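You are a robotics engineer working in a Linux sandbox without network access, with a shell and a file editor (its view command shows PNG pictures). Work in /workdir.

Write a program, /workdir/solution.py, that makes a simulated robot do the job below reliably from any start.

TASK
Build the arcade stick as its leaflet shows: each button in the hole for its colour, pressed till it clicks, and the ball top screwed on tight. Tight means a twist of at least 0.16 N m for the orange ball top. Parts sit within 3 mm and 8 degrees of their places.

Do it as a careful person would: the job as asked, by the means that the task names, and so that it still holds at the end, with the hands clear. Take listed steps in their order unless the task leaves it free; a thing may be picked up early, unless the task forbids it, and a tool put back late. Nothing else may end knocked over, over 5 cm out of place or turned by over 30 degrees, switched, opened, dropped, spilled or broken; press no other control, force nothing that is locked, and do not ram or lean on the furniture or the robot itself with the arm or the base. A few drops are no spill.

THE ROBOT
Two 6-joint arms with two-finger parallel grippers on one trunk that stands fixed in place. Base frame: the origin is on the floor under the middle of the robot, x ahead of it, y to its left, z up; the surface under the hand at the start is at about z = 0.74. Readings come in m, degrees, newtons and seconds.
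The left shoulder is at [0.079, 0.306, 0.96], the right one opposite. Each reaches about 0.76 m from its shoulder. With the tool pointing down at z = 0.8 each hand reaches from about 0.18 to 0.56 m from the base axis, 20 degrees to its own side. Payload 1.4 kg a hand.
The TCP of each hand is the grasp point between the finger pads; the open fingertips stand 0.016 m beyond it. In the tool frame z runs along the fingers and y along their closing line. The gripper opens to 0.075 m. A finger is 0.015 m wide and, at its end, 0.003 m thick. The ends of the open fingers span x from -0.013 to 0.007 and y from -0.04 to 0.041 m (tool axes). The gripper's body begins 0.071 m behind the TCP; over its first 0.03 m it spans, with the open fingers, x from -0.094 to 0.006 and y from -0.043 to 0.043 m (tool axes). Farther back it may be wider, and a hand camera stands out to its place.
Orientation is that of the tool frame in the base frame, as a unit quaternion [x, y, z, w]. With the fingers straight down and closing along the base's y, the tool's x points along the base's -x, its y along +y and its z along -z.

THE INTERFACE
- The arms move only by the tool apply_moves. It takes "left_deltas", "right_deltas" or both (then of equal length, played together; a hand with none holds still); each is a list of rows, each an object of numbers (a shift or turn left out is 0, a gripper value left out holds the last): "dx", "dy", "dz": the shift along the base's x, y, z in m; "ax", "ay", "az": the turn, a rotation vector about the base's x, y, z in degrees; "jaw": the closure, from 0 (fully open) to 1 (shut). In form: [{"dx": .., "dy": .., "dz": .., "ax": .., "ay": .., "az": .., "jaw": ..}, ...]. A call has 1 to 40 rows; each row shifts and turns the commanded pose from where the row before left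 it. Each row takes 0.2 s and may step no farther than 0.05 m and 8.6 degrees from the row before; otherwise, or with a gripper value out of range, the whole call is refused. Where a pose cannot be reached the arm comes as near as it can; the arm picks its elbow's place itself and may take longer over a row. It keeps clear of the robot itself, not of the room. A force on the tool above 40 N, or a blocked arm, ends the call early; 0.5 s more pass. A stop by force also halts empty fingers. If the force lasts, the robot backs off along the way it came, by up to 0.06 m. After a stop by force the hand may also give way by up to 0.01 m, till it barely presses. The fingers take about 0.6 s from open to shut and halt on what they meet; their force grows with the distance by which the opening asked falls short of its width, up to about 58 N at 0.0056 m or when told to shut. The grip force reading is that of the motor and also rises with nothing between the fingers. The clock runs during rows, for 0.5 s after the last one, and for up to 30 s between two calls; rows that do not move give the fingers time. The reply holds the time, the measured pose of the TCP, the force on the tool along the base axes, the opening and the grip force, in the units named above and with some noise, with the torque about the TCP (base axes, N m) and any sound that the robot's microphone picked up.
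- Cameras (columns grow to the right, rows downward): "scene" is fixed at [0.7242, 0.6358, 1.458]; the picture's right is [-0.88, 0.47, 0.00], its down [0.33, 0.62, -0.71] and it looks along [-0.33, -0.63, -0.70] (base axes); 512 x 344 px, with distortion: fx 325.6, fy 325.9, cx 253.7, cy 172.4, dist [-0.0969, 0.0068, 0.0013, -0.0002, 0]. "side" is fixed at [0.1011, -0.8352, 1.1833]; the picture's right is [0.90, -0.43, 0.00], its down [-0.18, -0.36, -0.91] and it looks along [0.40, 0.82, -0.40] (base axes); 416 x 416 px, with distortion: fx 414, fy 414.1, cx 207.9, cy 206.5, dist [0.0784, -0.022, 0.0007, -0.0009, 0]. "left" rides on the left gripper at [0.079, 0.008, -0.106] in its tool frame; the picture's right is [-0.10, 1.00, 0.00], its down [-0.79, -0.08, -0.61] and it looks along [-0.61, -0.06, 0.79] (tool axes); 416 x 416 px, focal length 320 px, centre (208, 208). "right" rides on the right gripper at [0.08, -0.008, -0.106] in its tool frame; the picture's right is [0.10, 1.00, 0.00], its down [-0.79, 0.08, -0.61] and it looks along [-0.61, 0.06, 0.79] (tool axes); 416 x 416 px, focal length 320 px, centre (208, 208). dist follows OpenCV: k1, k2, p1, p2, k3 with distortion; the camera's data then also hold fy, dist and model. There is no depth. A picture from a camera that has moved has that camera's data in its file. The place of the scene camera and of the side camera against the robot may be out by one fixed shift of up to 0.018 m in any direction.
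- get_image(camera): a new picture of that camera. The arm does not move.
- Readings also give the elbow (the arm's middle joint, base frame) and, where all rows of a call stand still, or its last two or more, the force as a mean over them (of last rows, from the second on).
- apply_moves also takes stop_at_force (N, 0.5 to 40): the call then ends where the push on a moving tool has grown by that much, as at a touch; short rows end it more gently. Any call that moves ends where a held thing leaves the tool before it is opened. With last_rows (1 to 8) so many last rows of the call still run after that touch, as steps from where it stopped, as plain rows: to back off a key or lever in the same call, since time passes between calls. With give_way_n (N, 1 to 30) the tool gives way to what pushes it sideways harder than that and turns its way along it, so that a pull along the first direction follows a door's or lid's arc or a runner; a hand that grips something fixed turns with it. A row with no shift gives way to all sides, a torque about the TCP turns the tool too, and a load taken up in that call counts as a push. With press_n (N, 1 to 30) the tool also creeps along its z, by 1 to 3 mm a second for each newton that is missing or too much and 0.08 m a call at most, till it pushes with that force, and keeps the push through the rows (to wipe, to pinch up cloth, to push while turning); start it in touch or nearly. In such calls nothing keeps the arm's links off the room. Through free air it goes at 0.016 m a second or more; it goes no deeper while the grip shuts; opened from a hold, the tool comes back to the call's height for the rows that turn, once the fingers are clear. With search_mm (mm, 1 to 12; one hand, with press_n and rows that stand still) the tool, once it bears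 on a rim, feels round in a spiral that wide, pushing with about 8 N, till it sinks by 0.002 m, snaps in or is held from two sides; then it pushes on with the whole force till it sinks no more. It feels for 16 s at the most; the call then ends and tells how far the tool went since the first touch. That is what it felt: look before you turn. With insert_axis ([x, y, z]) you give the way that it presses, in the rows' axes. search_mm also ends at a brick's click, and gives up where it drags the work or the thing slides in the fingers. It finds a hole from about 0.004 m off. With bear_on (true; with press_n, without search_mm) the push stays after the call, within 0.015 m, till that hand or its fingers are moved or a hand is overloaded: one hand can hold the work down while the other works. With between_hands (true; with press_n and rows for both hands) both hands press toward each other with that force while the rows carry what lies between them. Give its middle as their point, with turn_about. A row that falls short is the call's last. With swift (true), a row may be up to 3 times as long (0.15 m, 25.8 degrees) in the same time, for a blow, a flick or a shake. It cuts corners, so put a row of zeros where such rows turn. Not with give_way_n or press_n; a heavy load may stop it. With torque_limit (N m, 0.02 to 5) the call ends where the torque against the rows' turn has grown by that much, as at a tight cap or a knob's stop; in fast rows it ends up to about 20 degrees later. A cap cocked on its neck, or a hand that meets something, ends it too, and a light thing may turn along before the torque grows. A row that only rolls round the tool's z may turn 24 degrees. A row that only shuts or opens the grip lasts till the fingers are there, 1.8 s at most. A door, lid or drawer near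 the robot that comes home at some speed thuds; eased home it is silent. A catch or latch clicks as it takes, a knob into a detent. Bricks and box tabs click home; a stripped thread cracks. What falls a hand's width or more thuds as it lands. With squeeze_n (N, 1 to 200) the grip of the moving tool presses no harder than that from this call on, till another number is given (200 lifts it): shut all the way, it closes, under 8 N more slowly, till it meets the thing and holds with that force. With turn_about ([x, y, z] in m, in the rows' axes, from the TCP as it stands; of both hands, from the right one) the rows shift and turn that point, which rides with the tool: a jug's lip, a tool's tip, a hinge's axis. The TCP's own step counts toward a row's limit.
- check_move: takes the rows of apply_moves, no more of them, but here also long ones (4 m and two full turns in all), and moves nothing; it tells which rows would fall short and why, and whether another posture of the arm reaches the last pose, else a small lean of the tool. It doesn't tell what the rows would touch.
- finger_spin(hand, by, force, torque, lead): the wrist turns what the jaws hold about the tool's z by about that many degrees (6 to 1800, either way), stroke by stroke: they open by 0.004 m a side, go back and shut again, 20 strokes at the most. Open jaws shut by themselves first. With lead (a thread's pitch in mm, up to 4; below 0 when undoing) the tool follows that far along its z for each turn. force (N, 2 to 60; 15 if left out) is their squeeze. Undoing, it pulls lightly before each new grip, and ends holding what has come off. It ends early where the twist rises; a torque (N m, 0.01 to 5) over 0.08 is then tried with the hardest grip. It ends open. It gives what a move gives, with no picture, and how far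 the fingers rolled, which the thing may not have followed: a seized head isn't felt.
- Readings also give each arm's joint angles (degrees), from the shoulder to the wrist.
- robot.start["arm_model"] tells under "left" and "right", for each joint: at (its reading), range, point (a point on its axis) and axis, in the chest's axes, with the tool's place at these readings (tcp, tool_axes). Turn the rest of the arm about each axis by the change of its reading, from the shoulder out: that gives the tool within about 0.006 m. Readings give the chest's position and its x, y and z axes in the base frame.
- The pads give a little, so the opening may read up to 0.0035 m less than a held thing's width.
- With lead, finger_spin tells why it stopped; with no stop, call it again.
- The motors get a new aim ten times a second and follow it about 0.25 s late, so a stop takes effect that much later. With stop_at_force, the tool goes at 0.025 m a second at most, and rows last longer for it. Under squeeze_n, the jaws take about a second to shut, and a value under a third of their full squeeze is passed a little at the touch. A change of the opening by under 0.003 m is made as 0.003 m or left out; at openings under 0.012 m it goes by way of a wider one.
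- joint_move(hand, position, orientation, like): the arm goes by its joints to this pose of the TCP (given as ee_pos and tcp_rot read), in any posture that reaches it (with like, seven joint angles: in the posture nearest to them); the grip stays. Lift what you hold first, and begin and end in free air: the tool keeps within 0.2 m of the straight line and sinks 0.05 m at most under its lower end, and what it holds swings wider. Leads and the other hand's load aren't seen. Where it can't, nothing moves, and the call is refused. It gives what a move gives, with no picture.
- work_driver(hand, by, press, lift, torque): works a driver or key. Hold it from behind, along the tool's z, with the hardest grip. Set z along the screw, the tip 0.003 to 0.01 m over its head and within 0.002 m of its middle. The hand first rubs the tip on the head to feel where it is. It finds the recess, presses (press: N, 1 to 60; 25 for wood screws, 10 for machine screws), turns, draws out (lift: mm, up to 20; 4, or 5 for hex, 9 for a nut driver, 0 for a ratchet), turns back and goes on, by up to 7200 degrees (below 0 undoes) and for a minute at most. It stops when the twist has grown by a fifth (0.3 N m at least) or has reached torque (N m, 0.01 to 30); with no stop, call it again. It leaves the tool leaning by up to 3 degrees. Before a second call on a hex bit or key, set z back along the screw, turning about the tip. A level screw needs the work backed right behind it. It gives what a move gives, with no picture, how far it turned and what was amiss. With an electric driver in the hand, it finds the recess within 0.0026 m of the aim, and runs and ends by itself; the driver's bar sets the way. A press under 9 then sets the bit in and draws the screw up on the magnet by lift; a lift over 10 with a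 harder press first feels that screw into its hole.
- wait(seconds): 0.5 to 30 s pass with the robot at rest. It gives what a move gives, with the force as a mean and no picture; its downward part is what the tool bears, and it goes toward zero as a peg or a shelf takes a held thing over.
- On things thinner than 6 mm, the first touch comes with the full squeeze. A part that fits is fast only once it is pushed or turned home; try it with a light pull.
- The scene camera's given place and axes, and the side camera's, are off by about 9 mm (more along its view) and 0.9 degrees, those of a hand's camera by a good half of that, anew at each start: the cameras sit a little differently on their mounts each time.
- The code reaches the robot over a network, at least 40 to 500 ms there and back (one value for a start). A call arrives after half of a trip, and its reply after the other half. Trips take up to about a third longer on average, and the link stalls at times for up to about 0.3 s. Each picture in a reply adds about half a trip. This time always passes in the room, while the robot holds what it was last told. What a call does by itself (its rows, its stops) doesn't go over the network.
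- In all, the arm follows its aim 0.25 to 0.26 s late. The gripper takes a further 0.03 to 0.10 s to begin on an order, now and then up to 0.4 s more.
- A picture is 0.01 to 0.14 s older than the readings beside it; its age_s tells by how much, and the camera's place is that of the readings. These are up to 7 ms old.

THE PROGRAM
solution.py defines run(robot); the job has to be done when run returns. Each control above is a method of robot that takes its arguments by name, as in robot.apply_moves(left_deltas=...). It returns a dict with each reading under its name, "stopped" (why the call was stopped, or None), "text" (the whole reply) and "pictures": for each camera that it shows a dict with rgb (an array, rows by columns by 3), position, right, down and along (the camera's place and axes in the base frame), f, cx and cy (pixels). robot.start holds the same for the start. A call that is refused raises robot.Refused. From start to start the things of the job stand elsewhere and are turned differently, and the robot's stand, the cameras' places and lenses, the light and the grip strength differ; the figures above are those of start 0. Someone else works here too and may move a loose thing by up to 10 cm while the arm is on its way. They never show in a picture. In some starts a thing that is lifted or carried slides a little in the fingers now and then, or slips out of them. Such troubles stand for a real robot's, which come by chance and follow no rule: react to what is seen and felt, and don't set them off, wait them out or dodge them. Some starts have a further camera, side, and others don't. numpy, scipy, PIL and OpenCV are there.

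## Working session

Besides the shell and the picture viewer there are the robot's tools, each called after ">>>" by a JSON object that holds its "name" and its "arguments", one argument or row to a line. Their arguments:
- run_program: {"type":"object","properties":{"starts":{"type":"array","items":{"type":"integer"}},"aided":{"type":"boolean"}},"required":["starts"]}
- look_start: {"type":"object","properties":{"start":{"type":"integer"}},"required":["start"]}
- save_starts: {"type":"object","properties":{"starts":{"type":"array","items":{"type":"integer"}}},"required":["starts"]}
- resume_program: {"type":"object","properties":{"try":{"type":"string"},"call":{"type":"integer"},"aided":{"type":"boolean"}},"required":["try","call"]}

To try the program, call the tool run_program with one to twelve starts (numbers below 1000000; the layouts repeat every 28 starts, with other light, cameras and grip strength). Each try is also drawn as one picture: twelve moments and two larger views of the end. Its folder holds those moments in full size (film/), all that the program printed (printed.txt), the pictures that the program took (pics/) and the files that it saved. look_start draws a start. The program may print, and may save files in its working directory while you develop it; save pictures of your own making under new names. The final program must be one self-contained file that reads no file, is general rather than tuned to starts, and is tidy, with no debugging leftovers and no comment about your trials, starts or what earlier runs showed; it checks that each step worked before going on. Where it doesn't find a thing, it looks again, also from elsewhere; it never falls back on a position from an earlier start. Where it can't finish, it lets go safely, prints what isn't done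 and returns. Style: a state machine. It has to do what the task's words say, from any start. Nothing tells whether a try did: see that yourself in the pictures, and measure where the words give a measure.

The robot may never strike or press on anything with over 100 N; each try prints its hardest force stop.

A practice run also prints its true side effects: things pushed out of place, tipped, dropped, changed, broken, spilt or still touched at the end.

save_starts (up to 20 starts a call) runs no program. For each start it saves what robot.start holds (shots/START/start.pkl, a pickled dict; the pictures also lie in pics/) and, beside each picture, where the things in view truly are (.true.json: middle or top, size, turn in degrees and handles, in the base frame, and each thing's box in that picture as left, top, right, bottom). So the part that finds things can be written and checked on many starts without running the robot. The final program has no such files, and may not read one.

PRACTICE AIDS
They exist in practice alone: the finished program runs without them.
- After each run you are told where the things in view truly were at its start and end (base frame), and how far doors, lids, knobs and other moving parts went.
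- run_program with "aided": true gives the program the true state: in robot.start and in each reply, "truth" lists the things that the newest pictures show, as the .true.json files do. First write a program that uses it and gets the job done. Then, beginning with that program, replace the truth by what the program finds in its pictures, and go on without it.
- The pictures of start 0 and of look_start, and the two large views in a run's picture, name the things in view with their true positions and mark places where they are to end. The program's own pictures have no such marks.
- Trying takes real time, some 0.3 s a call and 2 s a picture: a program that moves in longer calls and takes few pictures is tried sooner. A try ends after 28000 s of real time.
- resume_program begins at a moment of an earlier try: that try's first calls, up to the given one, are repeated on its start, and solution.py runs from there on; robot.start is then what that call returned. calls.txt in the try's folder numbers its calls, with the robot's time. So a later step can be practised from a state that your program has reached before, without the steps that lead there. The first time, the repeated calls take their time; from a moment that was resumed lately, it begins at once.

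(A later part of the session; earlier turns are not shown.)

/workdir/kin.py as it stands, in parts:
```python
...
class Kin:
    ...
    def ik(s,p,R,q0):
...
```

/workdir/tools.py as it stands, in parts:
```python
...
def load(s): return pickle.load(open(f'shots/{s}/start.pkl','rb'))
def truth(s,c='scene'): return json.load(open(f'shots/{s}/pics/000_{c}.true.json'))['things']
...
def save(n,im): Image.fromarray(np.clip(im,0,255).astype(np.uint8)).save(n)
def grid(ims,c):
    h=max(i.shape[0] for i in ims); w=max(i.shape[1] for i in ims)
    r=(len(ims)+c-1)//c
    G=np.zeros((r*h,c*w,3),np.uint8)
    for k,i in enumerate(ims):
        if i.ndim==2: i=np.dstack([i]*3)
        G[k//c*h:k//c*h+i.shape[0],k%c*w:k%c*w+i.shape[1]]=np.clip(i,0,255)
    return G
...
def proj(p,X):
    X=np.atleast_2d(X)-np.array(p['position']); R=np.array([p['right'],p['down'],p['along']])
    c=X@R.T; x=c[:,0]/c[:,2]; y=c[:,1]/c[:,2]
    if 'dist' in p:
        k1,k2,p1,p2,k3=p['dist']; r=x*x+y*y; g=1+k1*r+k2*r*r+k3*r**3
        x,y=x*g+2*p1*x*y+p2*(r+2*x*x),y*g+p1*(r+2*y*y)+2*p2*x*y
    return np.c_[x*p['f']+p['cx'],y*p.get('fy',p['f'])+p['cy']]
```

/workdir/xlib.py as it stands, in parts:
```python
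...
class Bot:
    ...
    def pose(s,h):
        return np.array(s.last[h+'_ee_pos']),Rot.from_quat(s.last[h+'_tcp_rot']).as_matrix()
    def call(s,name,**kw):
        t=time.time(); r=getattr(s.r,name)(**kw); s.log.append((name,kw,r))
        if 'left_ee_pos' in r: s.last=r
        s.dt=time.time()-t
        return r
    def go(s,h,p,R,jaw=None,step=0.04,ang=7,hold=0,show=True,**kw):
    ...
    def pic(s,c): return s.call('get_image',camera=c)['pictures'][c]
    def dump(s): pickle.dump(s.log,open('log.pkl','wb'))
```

View /workdir/v/a.png

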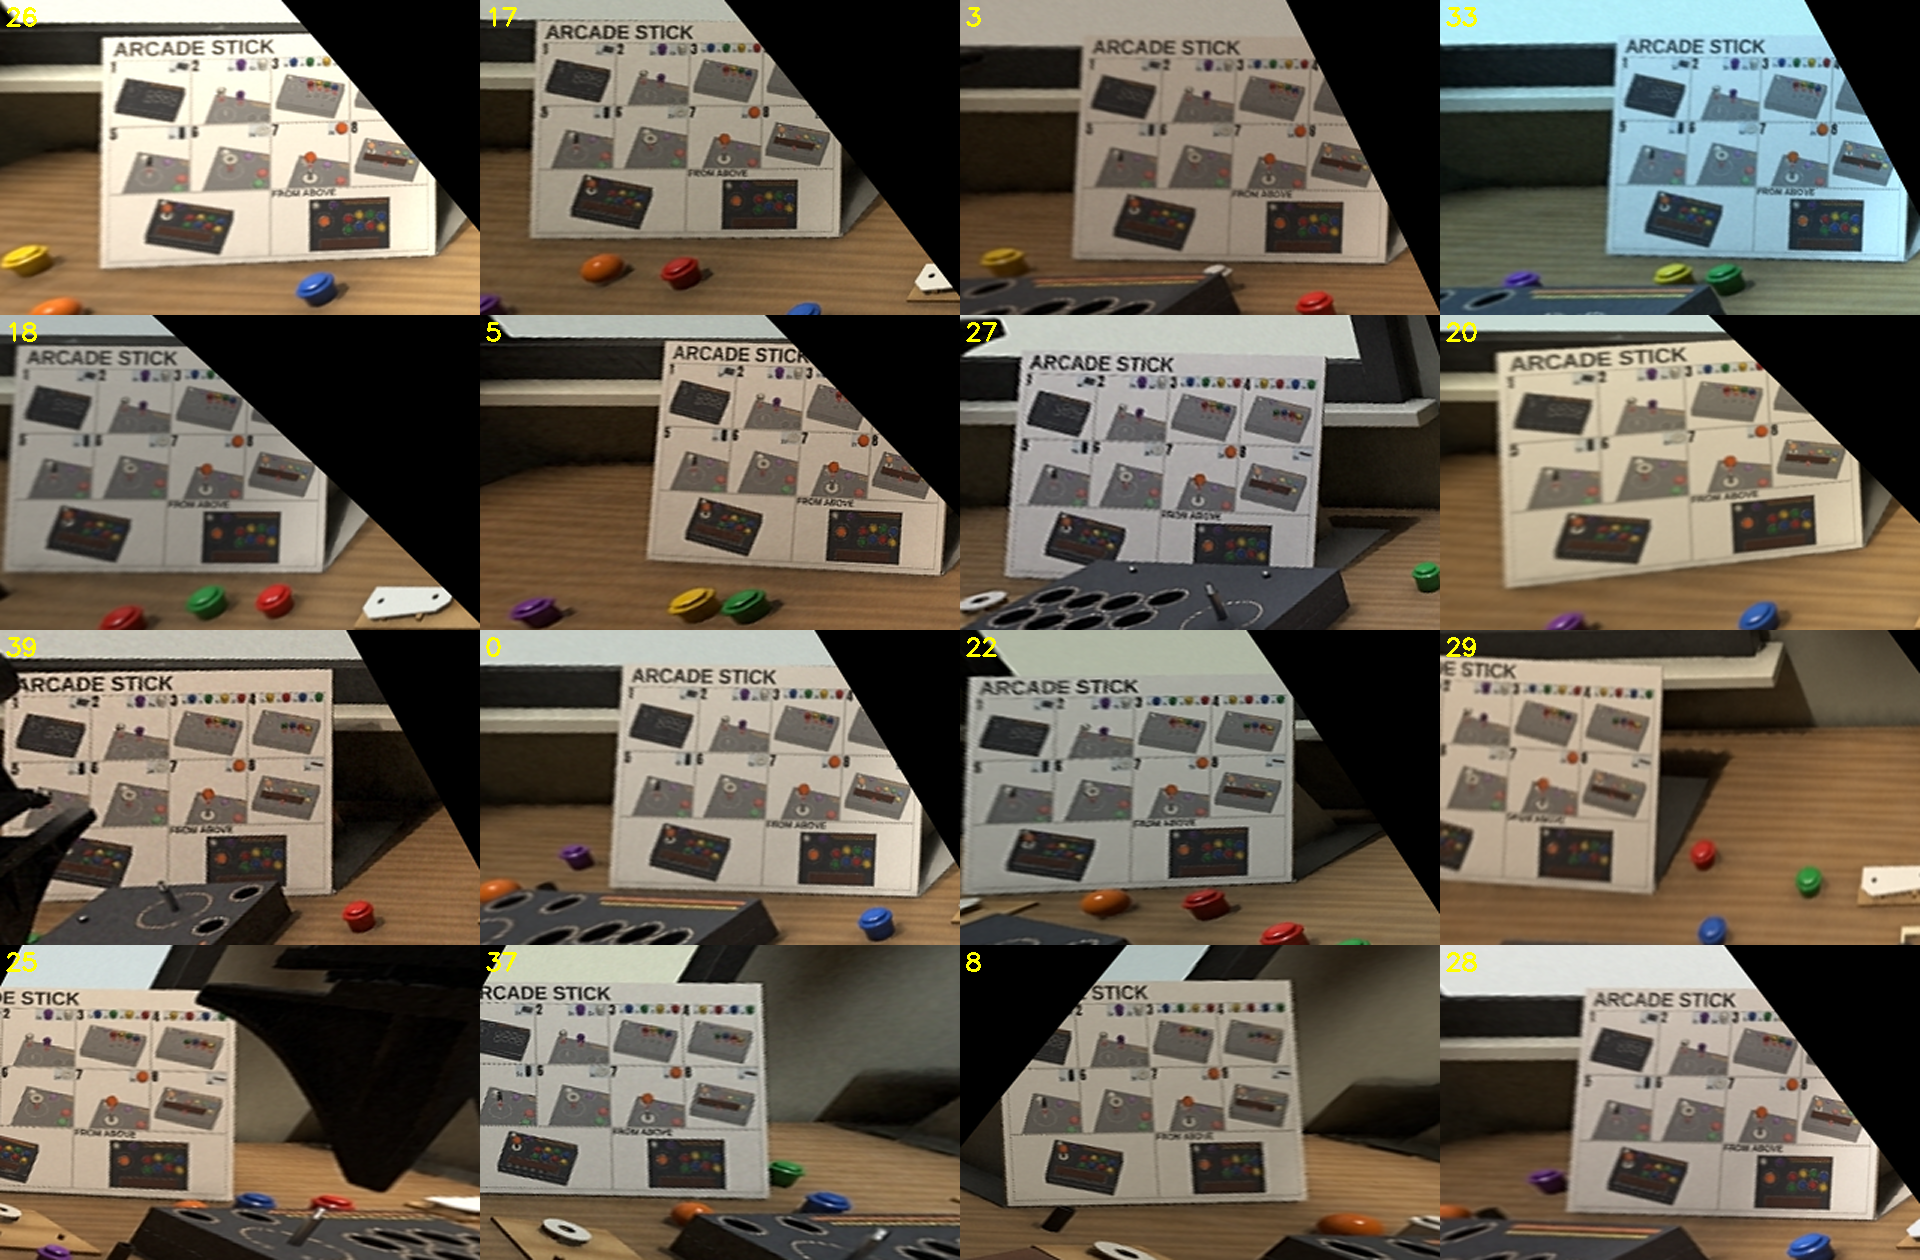

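```bash
cd /workdir
python3 -c "
from tools import *
from scipy.spatial.transform import Rotation as Rot
L=pickle.load(open('runs/004_start0/log.pkl','rb'))
out=[]
for i in [4,18]:
    n,k,r=L[i]; h=k['camera']; p=r['pictures'][h]; st=L[i-1][2]
    R=Rot.from_quat(st[h+'_tcp_rot']).as_matrix(); t=np.array(st[h+'_ee_pos'])
    print(h,(R.T@(p['position']-t)).round(4),(np.array([p['right'],p['down'],p['along']])@R).round(4),p['f'])
    for y in (-0.0375,0.0375):
        X,Z=np.meshgrid(np.linspace(-0.1,0.02,481),np.linspace(-0.09,0.03,481))
        W=np.dstack([X,0*X+y,Z]).reshape(-1,3)@R.T+t
        uv=proj(p,W).reshape(481,481,2).astype(np.float32)
        im=cv2.remap(p['rgb'],uv[...,0],uv[...,1],cv2.INTER_CUBIC)
        im=(255*(im/255.)**0.5).astype(np.uint8)
        for g in range(0,481,40): im[g,::4]=(0,255,0); im[::4,g]=(0,255,0)
        cv2.circle(im,(400,360),3,(255,0,0),-1)
        out.append(im)
save('v/a.png',grid(out,4))
"
```

```text
right [ 0.0796 -0.0083 -0.1047] [[ 0.1002  0.995  -0.002 ]
 [-0.7879  0.0782 -0.6107]
 [-0.6074  0.0627  0.7919]] 320.2
left [ 0.0797  0.0081 -0.1062] [[-9.580e-02  9.954e-01  7.000e-04]
 [-7.876e-01 -7.540e-02 -6.116e-01]
 [-6.086e-01 -5.910e-02  7.913e-01]] 320.2
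```

View /workdir/v/a.png

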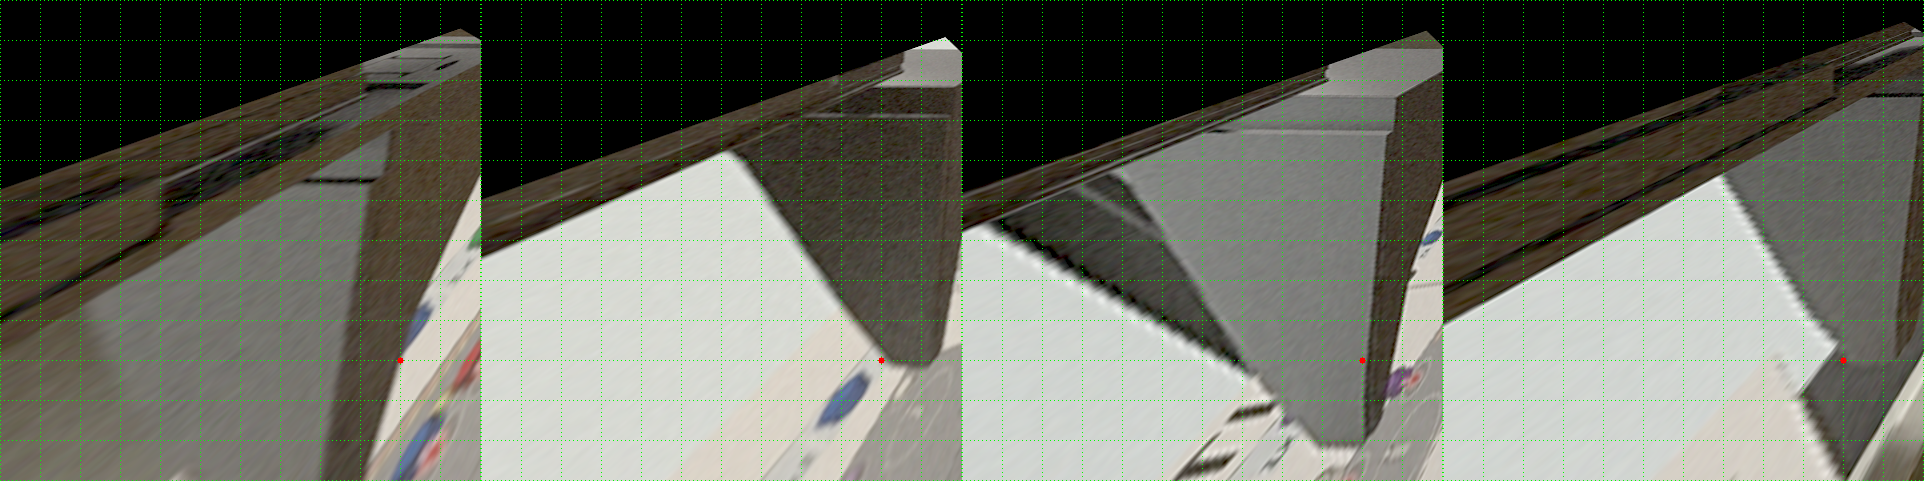

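```bash
cd /workdir; cat > x2.py <<'E'
def run(robot):
    b=Bot(robot); rng=np.random.default_rng(1)
    T={x['name']:x for x in robot.start['truth']['things']} if isinstance(robot.start['truth'],dict) else {x['name']:x for x in robot.start['truth']}
    c=np.array(T['grey arcade stick case']['centre'])
    try:
        for h,sg in (('left',1),('right',-1)):
            b.go(h,(0.22,0.42*sg,0.97),pose(20*sg,0),show=False)
        for h,sg in (('left',1),('right',-1)):
            base=np.array([0.06,0.3*sg]); n=0
            while n<36:
                tgt=c+np.r_[rng.uniform(-.08,.08,2),0]; 
                az=np.degrees(np.arctan2(*(tgt[:2]-base)[::-1]))
                yaw=az+rng.uniform(-80,80); pit=rng.uniform(-15,35)
                R=pose(yaw,pit); d=rng.uniform(0.15,0.3)
                v=R@np.array([-0.61,0,0.79])*1.0+R@np.array([0.79,0,0.61])*rng.uniform(0.0,0.4); v/=np.linalg.norm(v)
                cam=tgt-v*d; p=cam-R@np.array([0.079,0,-0.106])
                if p[2]<0.875 or cam[2]<0.89 or p[0]>0.62: continue
                q,e=b.kin[h].ik(p,R,[-sg*az,30,80,60,90,0])
                if e>1e-3 or np.min(np.minimum(q-b.kin[h].rng[:,0],b.kin[h].rng[:,1]-q))<6: continue
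                b.go(h,p,R,show=False,hold=1); b.pic(h); b.call('wait',seconds=0.5); n+=1
            b.go(h,(0.22,0.42*sg,0.97),pose(20*sg,0),show=False)
            for j in (0,0.2,0.4,0.6,0.8,1.0,0):
                b.go(h,(0.3,0.35*sg,0.9),pose(0,0),show=False,jaw=j,hold=4); b.pic(h); b.call('wait',seconds=0.5)
            b.go(h,(0.22,0.42*sg,0.97),pose(20*sg,0),show=False)
        print(b.last['text'][-400:], type(robot.start['truth']))
    finally: b.dump()
E
cat kin.py xlib.py x2.py > solution.py
```

```text
(no output)
```

>>> {"name": "run_program", "arguments": {
  "starts": [2,12,18,35],
  "aided": true
}}

```text
start 2: the program ran to its end; ended at 348 s after 264 calls; force stops 0; side effects: none; picture: runs/005_start2/film.png
truly, at the start (base frame, m): grey arcade stick case middle [0.465, 0.02, 0.789], turned -90.0 degrees; black shaft cover middle [0.665, 0.272, 0.755], turned 22.0 degrees; white dust washer middle [0.514, 0.26, 0.755], turned -88.0 degrees; wooden palm rest middle [0.483, 0.377, 0.748], turned 2.0 degrees; red arcade button middle [0.335, -0.277, 0.756], turned 42.0 degrees; yellow arcade button middle [0.368, 0.486, 0.756], turned -35.0 degrees; green arcade button middle [0.396, -0.328, 0.756], turned 10.0 degrees; blue arcade button middle [0.515, -0.331, 0.756], turned 41.0 degrees; green arcade button middle [0.331, 0.221, 0.756], turned -71.0 degrees; blue arcade button middle [0.581, -0.225, 0.756], turned -51.0 degrees; red arcade button middle [0.525, -0.212, 0.756], turned 92.0 degrees; yellow arcade button middle [0.316, 0.35, 0.756], turned 179.0 degrees; small white arcade button middle [0.285, -0.033, 0.756], turned 20.0 degrees; small purple arcade button middle [0.319, 0.04, 0.756], turned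 37.0 degrees; orange ball top middle [0.618, -0.097, 0.756], turned 27.0 degrees; lever parts board middle [0.486, 0.259, 0.747], turned -88.0 degrees
truly, at the end (base frame, m): grey arcade stick case middle [0.465, 0.02, 0.789], turned -90.0 degrees; black shaft cover middle [0.665, 0.272, 0.755], turned 22.0 degrees; white dust washer middle [0.514, 0.26, 0.755], turned -88.0 degrees; wooden palm rest middle [0.483, 0.377, 0.748], turned 2.0 degrees; red arcade button middle [0.335, -0.277, 0.756], turned 42.0 degrees; yellow arcade button middle [0.368, 0.486, 0.756], turned -35.0 degrees; green arcade button middle [0.396, -0.328, 0.756], turned 10.0 degrees; blue arcade button middle [0.515, -0.331, 0.756], turned 41.0 degrees; green arcade button middle [0.331, 0.221, 0.756], turned -71.0 degrees; blue arcade button middle [0.581, -0.225, 0.756], turned -51.0 degrees; red arcade button middle [0.525, -0.212, 0.756], turned 92.0 degrees; yellow arcade button middle [0.316, 0.35, 0.756], turned 179.0 degrees; small white arcade button middle [0.285, -0.033, 0.756], turned 20.0 degrees; small purple arcade button middle [0.319, 0.04, 0.756], turned 37.0 degrees; orange ball top middle [0.618, -0.097, 0.756], turned 27.0 degrees; black pickup middle [0.43, -0.44, 0.757], turned -90.0 degrees
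0.001]
right_wrist_force: [0.0, -0.2, -0.4]
right_ft_torque: [0.0, 0.0, 0.0]
right_gripper_width: 0.0748
right_grip_force: 0.0
right_joint angles: [-33.7, -5.7, 0.0, 112.8, 73.1, 89.8, -13.9]
right_elbow: [0.0549, -0.2959, 1.223]
right joints allow a turn about the tool's z of: [140.0, -110.0]
chest position: [0.0001, -0.0001, 0.9601]
chest axes: [[1.0, 0.0, 0.0], [0.0, 1.0, 0.0], [0.0, 0.0, 1.0]] <class 'list'>

start 12: the program ran to its end; ended at 378 s after 264 calls; force stops 0; side effects: none; picture: runs/005_start12/film.png
truly, at the start (base frame, m): grey arcade stick case middle [0.38, 0.005, 0.789], turned -89.0 degrees; black shaft cover middle [0.511, 0.149, 0.755], turned 116.0 degrees; white dust washer middle [0.544, 0.244, 0.755], turned -96.0 degrees; wooden palm rest middle [0.459, 0.375, 0.748], turned 0.0 degrees; red arcade button middle [0.638, 0.029, 0.756], turned 99.0 degrees; yellow arcade button middle [0.302, 0.218, 0.756], turned -150.0 degrees; green arcade button middle [0.516, -0.292, 0.756], turned 139.0 degrees; blue arcade button middle [0.352, -0.215, 0.756], turned -92.0 degrees; green arcade button middle [0.302, 0.284, 0.756], turned 102.0 degrees; blue arcade button middle [0.428, -0.24, 0.756], turned -106.0 degrees; red arcade button middle [0.534, -0.057, 0.756], turned 48.0 degrees; yellow arcade button middle [0.566, 0.099, 0.756], turned -30.0 degrees; small white arcade button middle [0.647, -0.087, 0.756], turned 28.0 degrees; small purple arcade button middle [0.496, 0.469, 0.756], turned 129.0 degrees; orange ball top middle [0.64, 0.088, 0.756], turned 19.0 degrees; lever parts board middle [0.516, 0.247, 0.747], turned -96.0 degrees
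truly, at the end (base frame, m): grey arcade stick case middle [0.38, 0.005, 0.789], turned -89.0 degrees; black shaft cover middle [0.511, 0.149, 0.755], turned 116.0 degrees; white dust washer middle [0.544, 0.244, 0.755], turned -96.0 degrees; wooden palm rest middle [0.459, 0.375, 0.748], turned 0.0 degrees; red arcade button middle [0.638, 0.029, 0.756], turned 99.0 degrees; yellow arcade button middle [0.302, 0.218, 0.756], turned -150.0 degrees; green arcade button middle [0.516, -0.292, 0.756], turned 139.0 degrees; blue arcade button middle [0.352, -0.215, 0.756], turned -92.0 degrees; green arcade button middle [0.302, 0.284, 0.756], turned 102.0 degrees; blue arcade button middle [0.428, -0.24, 0.756], turned -106.0 degrees; red arcade button middle [0.534, -0.057, 0.756], turned 48.0 degrees; yellow arcade button middle [0.566, 0.099, 0.756], turned -30.0 degrees; small white arcade button middle [0.647, -0.087, 0.756], turned 28.0 degrees; small purple arcade button middle [0.496, 0.469, 0.756], turned 129.0 degrees; orange ball top middle [0.64, 0.088, 0.756], turned 19.0 degrees; black pickup middle [0.43, -0.44, 0.757], turned -90.0 degrees
.002]
right_wrist_force: [-0.4, 0.5, -0.3]
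right_ft_torque: [0.01, -0.01, -0.04]
right_gripper_width: 0.0747
right_grip_force: 0.1
right_joint angles: [-34.1, -6.3, 0.0, 113.9, 72.2, 90.0, -13.8]
right_elbow: [0.0529, -0.295, 1.2221]
right joints allow a turn about the tool's z of: [140.0, -110.0]
chest position: [-0.0, -0.0002, 0.96]
chest axes: [[1.0, 0.0, 0.0], [0.0, 1.0, 0.0], [0.0, 0.0, 1.0]] <class 'list'>

start 18: the program ran to its end; ended at 326 s after 264 calls; force stops 0; side effects: none; picture: runs/005_start18/film.png
truly, at the start (base frame, m): grey arcade stick case middle [0.368, 0.06, 0.789], turned 169.0 degrees; black shaft cover middle [0.664, 0.171, 0.755], turned -9.0 degrees; white dust washer middle [0.659, 0.339, 0.755], turned -92.0 degrees; wooden palm rest middle [0.43, 0.453, 0.748], turned -177.0 degrees; red arcade button middle [0.649, -0.193, 0.756], turned 28.0 degrees; yellow arcade button middle [0.195, 0.244, 0.756], turned 122.0 degrees; green arcade button middle [0.647, -0.113, 0.756], turned -53.0 degrees; blue arcade button middle [0.444, -0.221, 0.756], turned -118.0 degrees; green arcade button middle [0.483, 0.359, 0.756], turned 4.0 degrees; blue arcade button middle [0.52, 0.237, 0.756], turned -47.0 degrees; red arcade button middle [0.62, -0.041, 0.756], turned -165.0 degrees; yellow arcade button middle [0.592, 0.208, 0.756], turned 170.0 degrees; small white arcade button middle [0.342, -0.283, 0.756], turned 48.0 degrees; small purple arcade button middle [0.512, 0.529, 0.756], turned -23.0 degrees; orange ball top middle [0.353, 0.279, 0.756], turned 46.0 degrees; lever parts board middle [0.631, 0.34, 0.747], turned -92.0 degrees
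truly, at the end (base frame, m): grey arcade stick case middle [0.368, 0.06, 0.789], turned 169.0 degrees; black shaft cover middle [0.664, 0.171, 0.755], turned -9.0 degrees; white dust washer middle [0.659, 0.339, 0.755], turned -92.0 degrees; wooden palm rest middle [0.43, 0.453, 0.748], turned -177.0 degrees; red arcade button middle [0.649, -0.193, 0.756], turned 28.0 degrees; yellow arcade button middle [0.195, 0.244, 0.756], turned 122.0 degrees; green arcade button middle [0.647, -0.113, 0.756], turned -53.0 degrees; blue arcade button middle [0.444, -0.221, 0.756], turned -118.0 degrees; green arcade button middle [0.483, 0.359, 0.756], turned 4.0 degrees; blue arcade button middle [0.52, 0.237, 0.756], turned -47.0 degrees; red arcade button middle [0.62, -0.041, 0.756], turned -165.0 degrees; yellow arcade button middle [0.592, 0.208, 0.756], turned 170.0 degrees; small white arcade button middle [0.342, -0.283, 0.756], turned 48.0 degrees; small purple arcade button middle [0.512, 0.529, 0.756], turned -23.0 degrees; orange ball top middle [0.353, 0.279, 0.756], turned 46.0 degrees; silver pickup middle [0.43, -0.465, 0.757], turned -90.0 degrees
]
right_wrist_force: [0.0, -1.0, -0.5]
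right_ft_torque: [-0.02, -0.04, 0.02]
right_gripper_width: 0.0746
right_grip_force: 0.0
right_joint angles: [-33.7, -5.2, 0.0, 112.7, 72.7, 90.2, -13.3]
right_elbow: [0.0569, -0.2981, 1.223]
right joints allow a turn about the tool's z of: [140.0, -110.0]
chest position: [0.0001, -0.0001, 0.9601]
chest axes: [[1.0, 0.0, 0.0], [0.0, 1.0, 0.0], [0.0, 0.0, 1.0]] <class 'list'>

start 35: the program ran to its end; ended at 325 s after 264 calls; force stops 0; side effects: none; picture: runs/005_start35/film.png
truly, at the start (base frame, m): grey arcade stick case middle [0.465, -0.03, 0.789], turned -90.0 degrees; black shaft cover middle [0.58, 0.318, 0.747], turned -166.0 degrees; white dust washer middle [0.616, 0.241, 0.755], turned -81.0 degrees; wooden palm rest middle [0.282, 0.257, 0.748], turned -86.0 degrees; red arcade button middle [0.307, -0.122, 0.756], turned 150.0 degrees; yellow arcade button middle [0.295, 0.08, 0.756], turned -13.0 degrees; green arcade button middle [0.572, -0.258, 0.756], turned -62.0 degrees; blue arcade button middle [0.361, -0.346, 0.756], turned -136.0 degrees; green arcade button middle [0.505, 0.358, 0.756], turned -104.0 degrees; blue arcade button middle [0.632, -0.165, 0.756], turned 131.0 degrees; red arcade button middle [0.48, -0.36, 0.756], turned 30.0 degrees; yellow arcade button middle [0.427, 0.403, 0.756], turned -173.0 degrees; small white arcade button middle [0.394, -0.26, 0.756], turned 23.0 degrees; small purple arcade button middle [0.637, -0.092, 0.756], turned -64.0 degrees; orange ball top middle [0.61, -0.009, 0.756], turned -3.0 degrees; black pickup middle [0.43, -0.49, 0.757], turned -90.0 degrees
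truly, at the end (base frame, m): grey arcade stick case middle [0.465, -0.03, 0.789], turned -90.0 degrees; black shaft cover middle [0.58, 0.318, 0.747], turned -166.0 degrees; white dust washer middle [0.616, 0.241, 0.755], turned -81.0 degrees; wooden palm rest middle [0.282, 0.257, 0.748], turned -86.0 degrees; red arcade button middle [0.307, -0.122, 0.756], turned 150.0 degrees; yellow arcade button middle [0.295, 0.08, 0.756], turned -13.0 degrees; green arcade button middle [0.572, -0.258, 0.756], turned -62.0 degrees; blue arcade button middle [0.361, -0.346, 0.756], turned -136.0 degrees; green arcade button middle [0.505, 0.358, 0.756], turned -104.0 degrees; blue arcade button middle [0.632, -0.165, 0.756], turned 131.0 degrees; red arcade button middle [0.48, -0.36, 0.756], turned 30.0 degrees; yellow arcade button middle [0.427, 0.403, 0.756], turned -173.0 degrees; small white arcade button middle [0.394, -0.26, 0.756], turned 23.0 degrees; small purple arcade button middle [0.637, -0.092, 0.756], turned -64.0 degrees; orange ball top middle [0.61, -0.009, 0.756], turned -3.0 degrees; black pickup middle [0.43, -0.49, 0.757], turned -90.0 degrees
0.003]
right_wrist_force: [0.3, 0.9, -0.4]
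right_ft_torque: [-0.03, 0.0, -0.05]
right_gripper_width: 0.0751
right_grip_force: 0.1
right_joint angles: [-33.5, -5.6, 0.0, 112.8, 73.1, 90.2, -13.4]
right_elbow: [0.055, -0.2969, 1.2231]
right joints allow a turn about the tool's z of: [140.0, -110.0]
chest position: [0.0002, -0.0, 0.9599]
chest axes: [[1.0, 0.0, 0.0], [0.0, 1.0, 0.0], [0.0, 0.0, 1.0]] <class 'list'>
```

```bash
cd /workdir; cat >> tools.py <<'E'
def views(run):
    L=pickle.load(open(f'runs/{run}/log.pkl','rb')); V=[]
    for i,(n,k,r) in enumerate(L):
        if n=='get_image': V.append(dict(h=k['camera'],p=r['pictures'][k['camera']],pre=L[i-1][2],post=L[i+1][2] if i+1<len(L) else None))
    return L[0][2],V
def case_truth(st):
    c=[x for x in st['truth'] if 'case' in x['name']][0]; return np.array(c['centre']),c['yaw']
def rectify(p,c,yaw,z,res=0.0005,ext=(0.18,0.13)):
    X,Y=np.meshgrid(np.arange(-ext[0],ext[0],res),-np.arange(-ext[1],ext[1],res)); a=np.radians(yaw)
    W=np.dstack([c[0]+np.cos(a)*X-np.sin(a)*Y,c[1]+np.sin(a)*X+np.cos(a)*Y,0*X+z])
    uv=proj(p,W.reshape(-1,3)).reshape(*X.shape,2).astype(np.float32)
    return cv2.remap(p['rgb'],uv[...,0],uv[...,1],cv2.INTER_CUBIC)
E
python3 -c "
from tools import *
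st,V=views('005_start12')
save('v/a.png',grid([v['p']['rgb'] for v in V[0:36:4]+V[43:79:6]],5))
"
```

```text
(no output)
```

View /workdir/v/a.png

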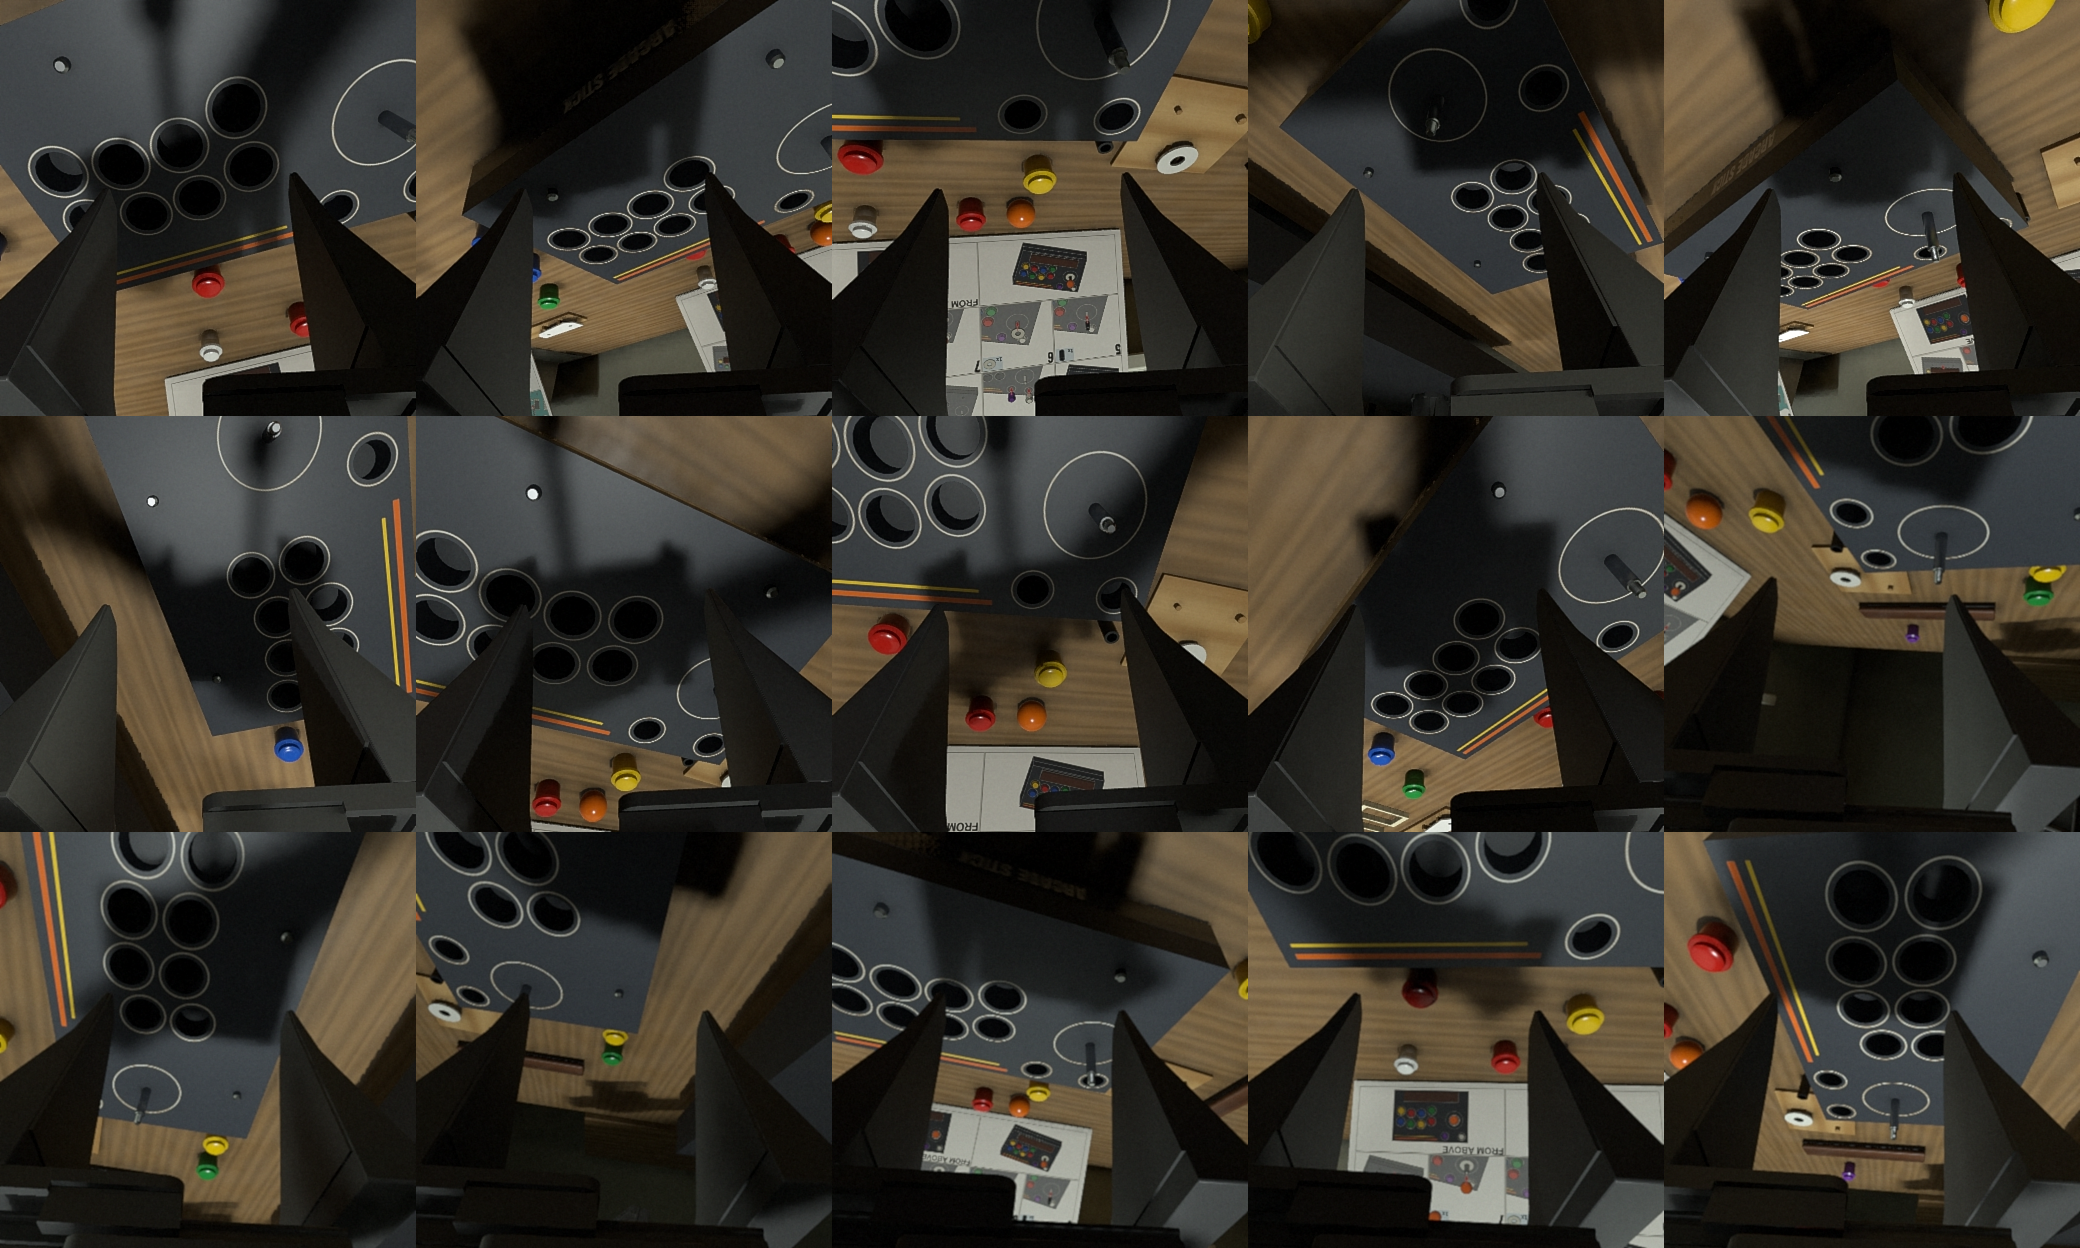

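```bash
cd /workdir; python3 -c "
from tools import *
o=[]
for s in [25,12]:
    d=load(s); t=truth(s)[0]
    im=rectify(d['pictures']['scene'],t['centre'],t['yaw'],0.79,0.0004,(0.2,0.14))
    im=(255*(im/255.)**0.6).astype(np.uint8)
    for g in range(0,1000,50): im[::6,g]=(0,255,0)
    for g in range(0,700,50): im[g,::6]=(0,255,0)
    o.append(im)
save('v/a.png',grid(o,2))
"
```

```text
(no output)
```

View /workdir/v/a.png

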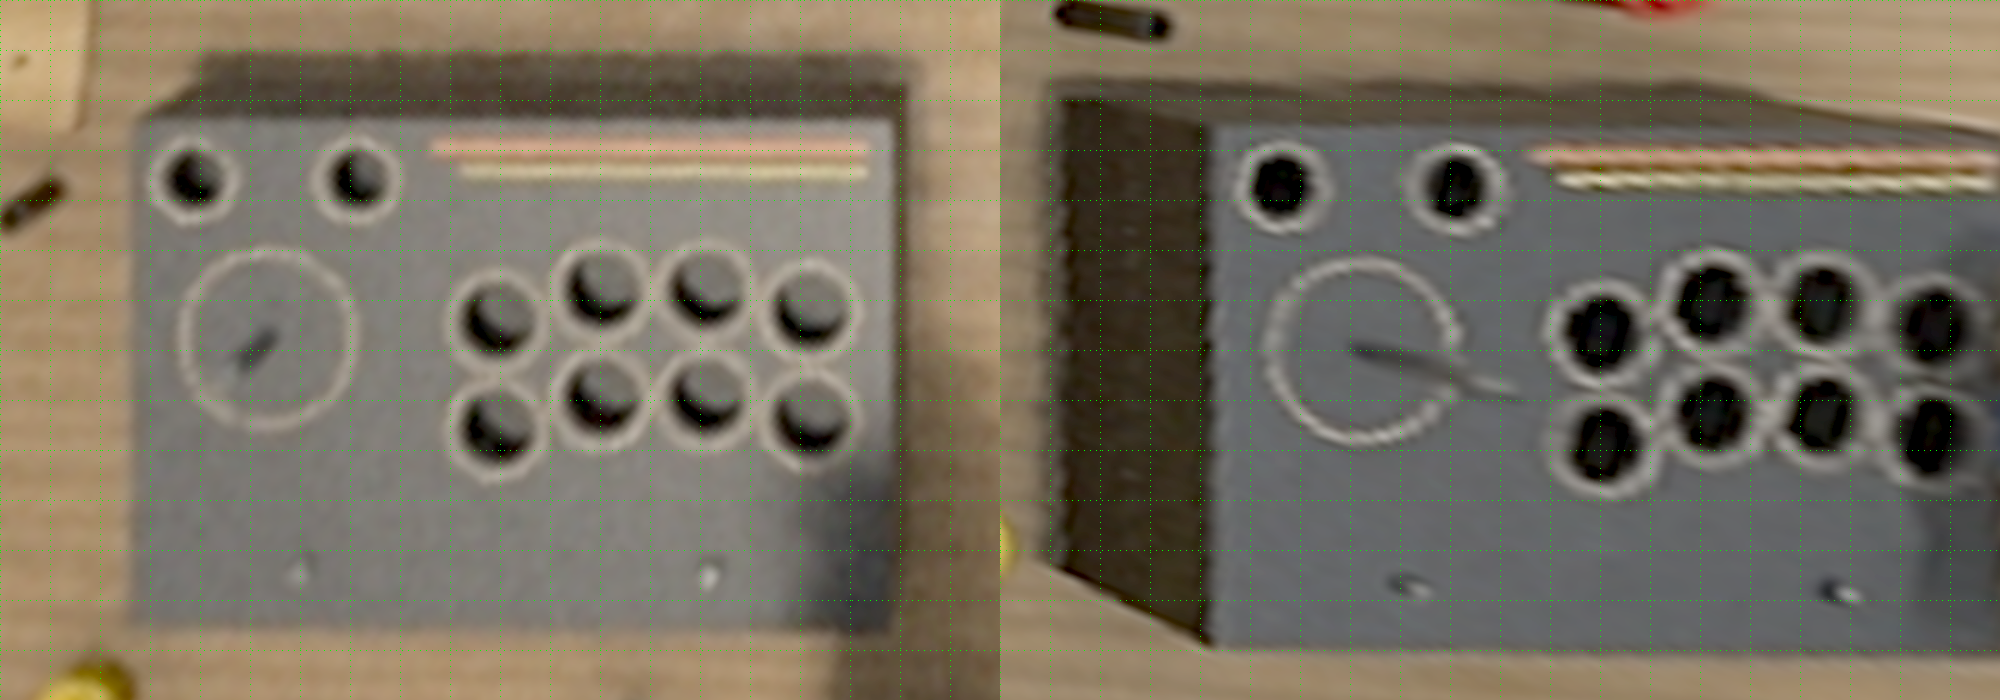

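```bash
cd /workdir; cat > cal.py <<'E'
from tools import *; from kin import *
from scipy import ndimage as ndi
from scipy.optimize import least_squares
np.set_printoptions(precision=3,suppress=True,linewidth=170)
RINGS=np.array([[-126,75.5,15.5],[-62,75.5,15.5],[-96.5,13,35],[-6,21,18.5],[35,32.5,18.5],[76,32.5,18.5],[117,24.5,18.5],[-6,-22,18.5],[35,-10,18.5],[76,-10,18.5],[117,-18,18.5]])*1e-3
import os
if os.path.exists('rings.npy'): RINGS=np.load('rings.npy')
ZT=0.79
def model(rings,n=28):
    P=[];N=[];I=[]
    for i,(x,y,r) in enumerate(rings):
        a=np.arange(n)*2*np.pi/n; d=np.c_[np.cos(a),np.sin(a),0*a]
        P.append([x,y,0]+r*d); N.append(d); I+= [i]*n
    return np.vstack(P),np.vstack(N),np.array(I)
def cproj(R,c,X,f=320.2):
    Y=(X-c)@R; return Y[...,:2]/Y[...,2:]*f+207.5
def fmask():
    m=np.ones((416,416),np.uint8)
    cv2.fillPoly(m,[np.array([[0,270],[105,155],[140,155],[150,360],[290,360],[275,155],[320,155],[416,250],[416,416],[0,416]])],0); return m
FM=fmask()
def logim(rgb): return np.log(rgb.astype(np.float32).mean(2)+8)
def coarse(L,R,c,P):
    g=cv2.GaussianBlur(L,(0,0),0.7); rd=np.clip(g-cv2.morphologyEx(g,cv2.MORPH_OPEN,np.ones((7,7))),0,0.5)*FM
    rd=cv2.GaussianBlur(rd,(0,0),2)-cv2.GaussianBlur(rd,(0,0),8); rd=np.pad(cv2.resize(rd,(208,208),interpolation=cv2.INTER_AREA),100)
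    best=(-1,)
    for rz in np.radians(np.arange(-8,9,2)):
      for ry in np.radians([-4,0,4]):
       for rx in np.radians([-4,0,4]):
        for dz in (-0.012,0,0.012):
          R2=R@Rot.from_rotvec([rx,ry,rz]).as_matrix(); c2=c+[0,0,dz]
          uv=cproj(R2,c2,P)/2+100; ok=(np.abs(uv-204)<160).all(1)&(((P-c2)@R2)[:,2]>0.03); uv=np.rint(uv[ok]).astype(int)
          if len(uv)<20: continue
          S=np.zeros((41,41),np.float32)
          for u,v in uv: S+=rd[v-20:v+21,u-20:u+21]
          k=np.unravel_index(S.argmax(),S.shape)
          if S.max()>best[0]: best=(S.max(),R2@Rot.from_rotvec([(k[0]-20)*2/320,-(k[1]-20)*2/320,0]).as_matrix(),c2)
    return best
def measure(L,R,c,P,N,w):
    uv=cproj(R,c,P); T=np.c_[-N[:,1],N[:,0],0*N[:,0]]; t=cproj(R,c,P+1e-4*T)-uv; t/=np.linalg.norm(t,axis=1)[:,None]; n=np.c_[t[:,1],-t[:,0]]
    s=np.arange(-w-4,w+4.1,0.5); G=uv[:,None]+s[None,:,None]*n[:,None]
    pr=sum(ndi.map_coordinates(L,[G[...,1]+k*t[:,1:2],G[...,0]+k*t[:,0:1]],order=1) for k in(-1,0,1))/3
    r=pr[:,8:-8]-np.maximum(pr[:,2:-14],pr[:,14:-2]); pr=pr[:,8:-8]; s=s[8:-8]
    k=np.clip((r-0.01*np.abs(s)).argmax(1),2,len(s)-3); i=np.arange(len(k))
    k=k+np.stack([pr[i,k-1],pr[i,k],pr[i,k+1]]).argmax(0)-1
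    a,b,d=pr[i,k-1],pr[i,k],pr[i,k+1]; off=s[k]+0.25*np.clip((a-d)/(a-2*b+d-1e-9),-1,1)
    q=uv+off[:,None]*n; iq=np.clip(np.rint(q).astype(int),0,415)
    ok=(r[i,k]>0.15)&(np.abs(uv-208)<200).all(1)&(FM[iq[:,1],iq[:,0]]>0)&(((P-c)@R)[:,2]>0.03)
    return ok,q,n
def fit(rgb,R,c):
    L=logim(rgb); P,N,I=model(RINGS); b=coarse(L,R,c,P[::2])
    if len(b)<3: return None
    _,R,c=b; Ls=cv2.GaussianBlur(rgb.astype(np.float32).mean(2),(0,0),0.7); Ls=np.log(Ls+8)
    for w in (8,6,4,3,2,2):
        ok,q,n=measure(Ls,R,c,P,N,w)
        if ok.sum()<30: return None
        f=lambda x:np.r_[((cproj(R@Rot.from_rotvec(x[:3]).as_matrix(),c+x[3:],P[ok])-q[ok])*n[ok]).sum(1),x*[5,5,5,30,30,30]]
        s=least_squares(f,np.zeros(6),loss='cauchy',f_scale=w/4,x_scale=[.01]*3+[.002]*3); R=R@Rot.from_rotvec(s.x[:3]).as_matrix(); c=c+s.x[3:]
    r=s.fun[:-6]; inl=np.abs(r)<0.8; uv=cproj(R,c,P); iq=np.clip(np.rint(uv).astype(int),0,415); vis=((np.abs(uv-208)<200).all(1)&(FM[iq[:,1],iq[:,0]]>0)).sum()
    k=np.flatnonzero(ok)[inl]
    return dict(R=R,c=c,k=k,q=q[k],n=n[k],rms=r[inl].std(),frac=inl.sum()/vis)
if __name__=='__main__':
    out={}
    for run in ['005_start2','005_start12','005_start18','005_start35']:
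        st,V=views(run); cc,yaw=case_truth(st); Rc=Rot.from_euler('z',yaw,degrees=True).as_matrix(); cc[2]=ZT; o=[]
        for i,v in enumerate(V):
            if i%43>=36: continue
            p=v['p']; R=Rc.T@Rot.from_matrix(np.array([p['right'],p['down'],p['along']]).T).as_matrix(); c=Rc.T@(p['position']-cc)
            F=fit(p['rgb'],R,c)
            if F and F['frac']>0.7 and len(F['k'])>70: F.update(i=i,R0=R,c0=c); o.append(F)
        out[run]=o; print(run,len(o),np.mean([F['rms'] for F in o]))
    pickle.dump(out,open('fits.pkl','wb'))
E
time python3 cal.py
```

```text
005_start2 71 0.24276087371785737
005_start12 67 0.2692026976832951
005_start18 65 0.2711441785227328
005_start35 71 0.24577934186334505
real	0m38.727s
user	0m38.584s
sys	0m0.162s
```

```bash
cd /workdir; cat > cal2.py <<'E'
from cal import *
out=pickle.load(open('fits.pkl','rb')); F=[f for o in out.values() for f in o]
rings=RINGS.copy(); P,N,I=model(rings)
for it in range(8):
    # gauss-newton with schur complement
    H=np.zeros((33,33)); g=np.zeros(33); P,N,I=model(rings)
    for f in F:
        k=f['k']; res=lambda x,Pk:((cproj(f['R']@Rot.from_rotvec(x[:3]).as_matrix(),f['c']+x[3:],Pk)-f['q'])*f['n']).sum(1)
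        s=least_squares(lambda x:res(x,P[k]),np.zeros(6),x_scale=[.01]*3+[.002]*3); f['R']=f['R']@Rot.from_rotvec(s.x[:3]).as_matrix(); f['c']=f['c']+s.x[3:]
        r=res(np.zeros(6),P[k]); Jp=s.jac; Jr=np.zeros((len(k),33))
        for j,d in enumerate([np.array([1,0,0.]),np.array([0,1,0.]),N[k]]):
            Jr[np.arange(len(k)),I[k]*3+j]=(res(np.zeros(6),P[k]+1e-6*d)-r)/1e-6
        Q=Jr-Jp@np.linalg.lstsq(Jp,Jr,rcond=None)[0]; H+=Q.T@Q; g+=Q.T@r
        f['rms']=r.std()
    rings-=np.linalg.solve(H+1e5*np.eye(33),g).reshape(-1,3)
print(rings*1e3,np.mean([f['rms'] for f in F]))
ims=[];res=0.0002
X,Y=np.meshgrid(np.arange(-0.16,0.16,res),-np.arange(-0.11,0.11,res)); W=np.dstack([X,Y,0*X])
st,V=views('005_start12'); st2,V2=views('005_start2')
for VV,o in ((V,out['005_start12']),(V2,out['005_start2'])):
  for f in o:
    if f['c'][2]<0.13: continue
    uv=cproj(f['R'],f['c'],W).astype(np.float32); im=cv2.remap(VV[f['i']]['p']['rgb'],uv[...,0],uv[...,1],cv2.INTER_CUBIC)
    m=cv2.remap(FM,uv[...,0],uv[...,1],cv2.INTER_NEAREST); d=np.linalg.norm(W-f['c'],axis=2); w=m*(f['c'][2]/d)**2/d**4
    if not ims: ims=[0,0]
    ims[0]=ims[0]+im*w[...,None]; ims[1]=ims[1]+w
M=ims[0]/(ims[1][...,None]+1e-9); np.save('mosaic.npy',M.astype(np.float32)); save('v/a.png',255*(M/200)**0.7)
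np.save('rings0.npy',rings); pickle.dump(out,open('fits2.pkl','wb'))
E
python3 cal2.py 2>&1 | tail -14
```

```text
[[-126.465   75.708   15.544]
 [ -61.246   75.593   15.593]
 [ -96.569   13.529   33.71 ]
 [  -6.204   20.396   18.532]
 [  35.011   32.3     18.594]
 [  76.117   32.207   18.594]
 [ 117.129   24.1     18.554]
 [  -6.291  -21.654   18.52 ]
 [  34.929   -9.796   18.6  ]
 [  76.038   -9.887   18.599]
 [ 117.053  -17.993   18.56 ]] 0.08539683478253397
```

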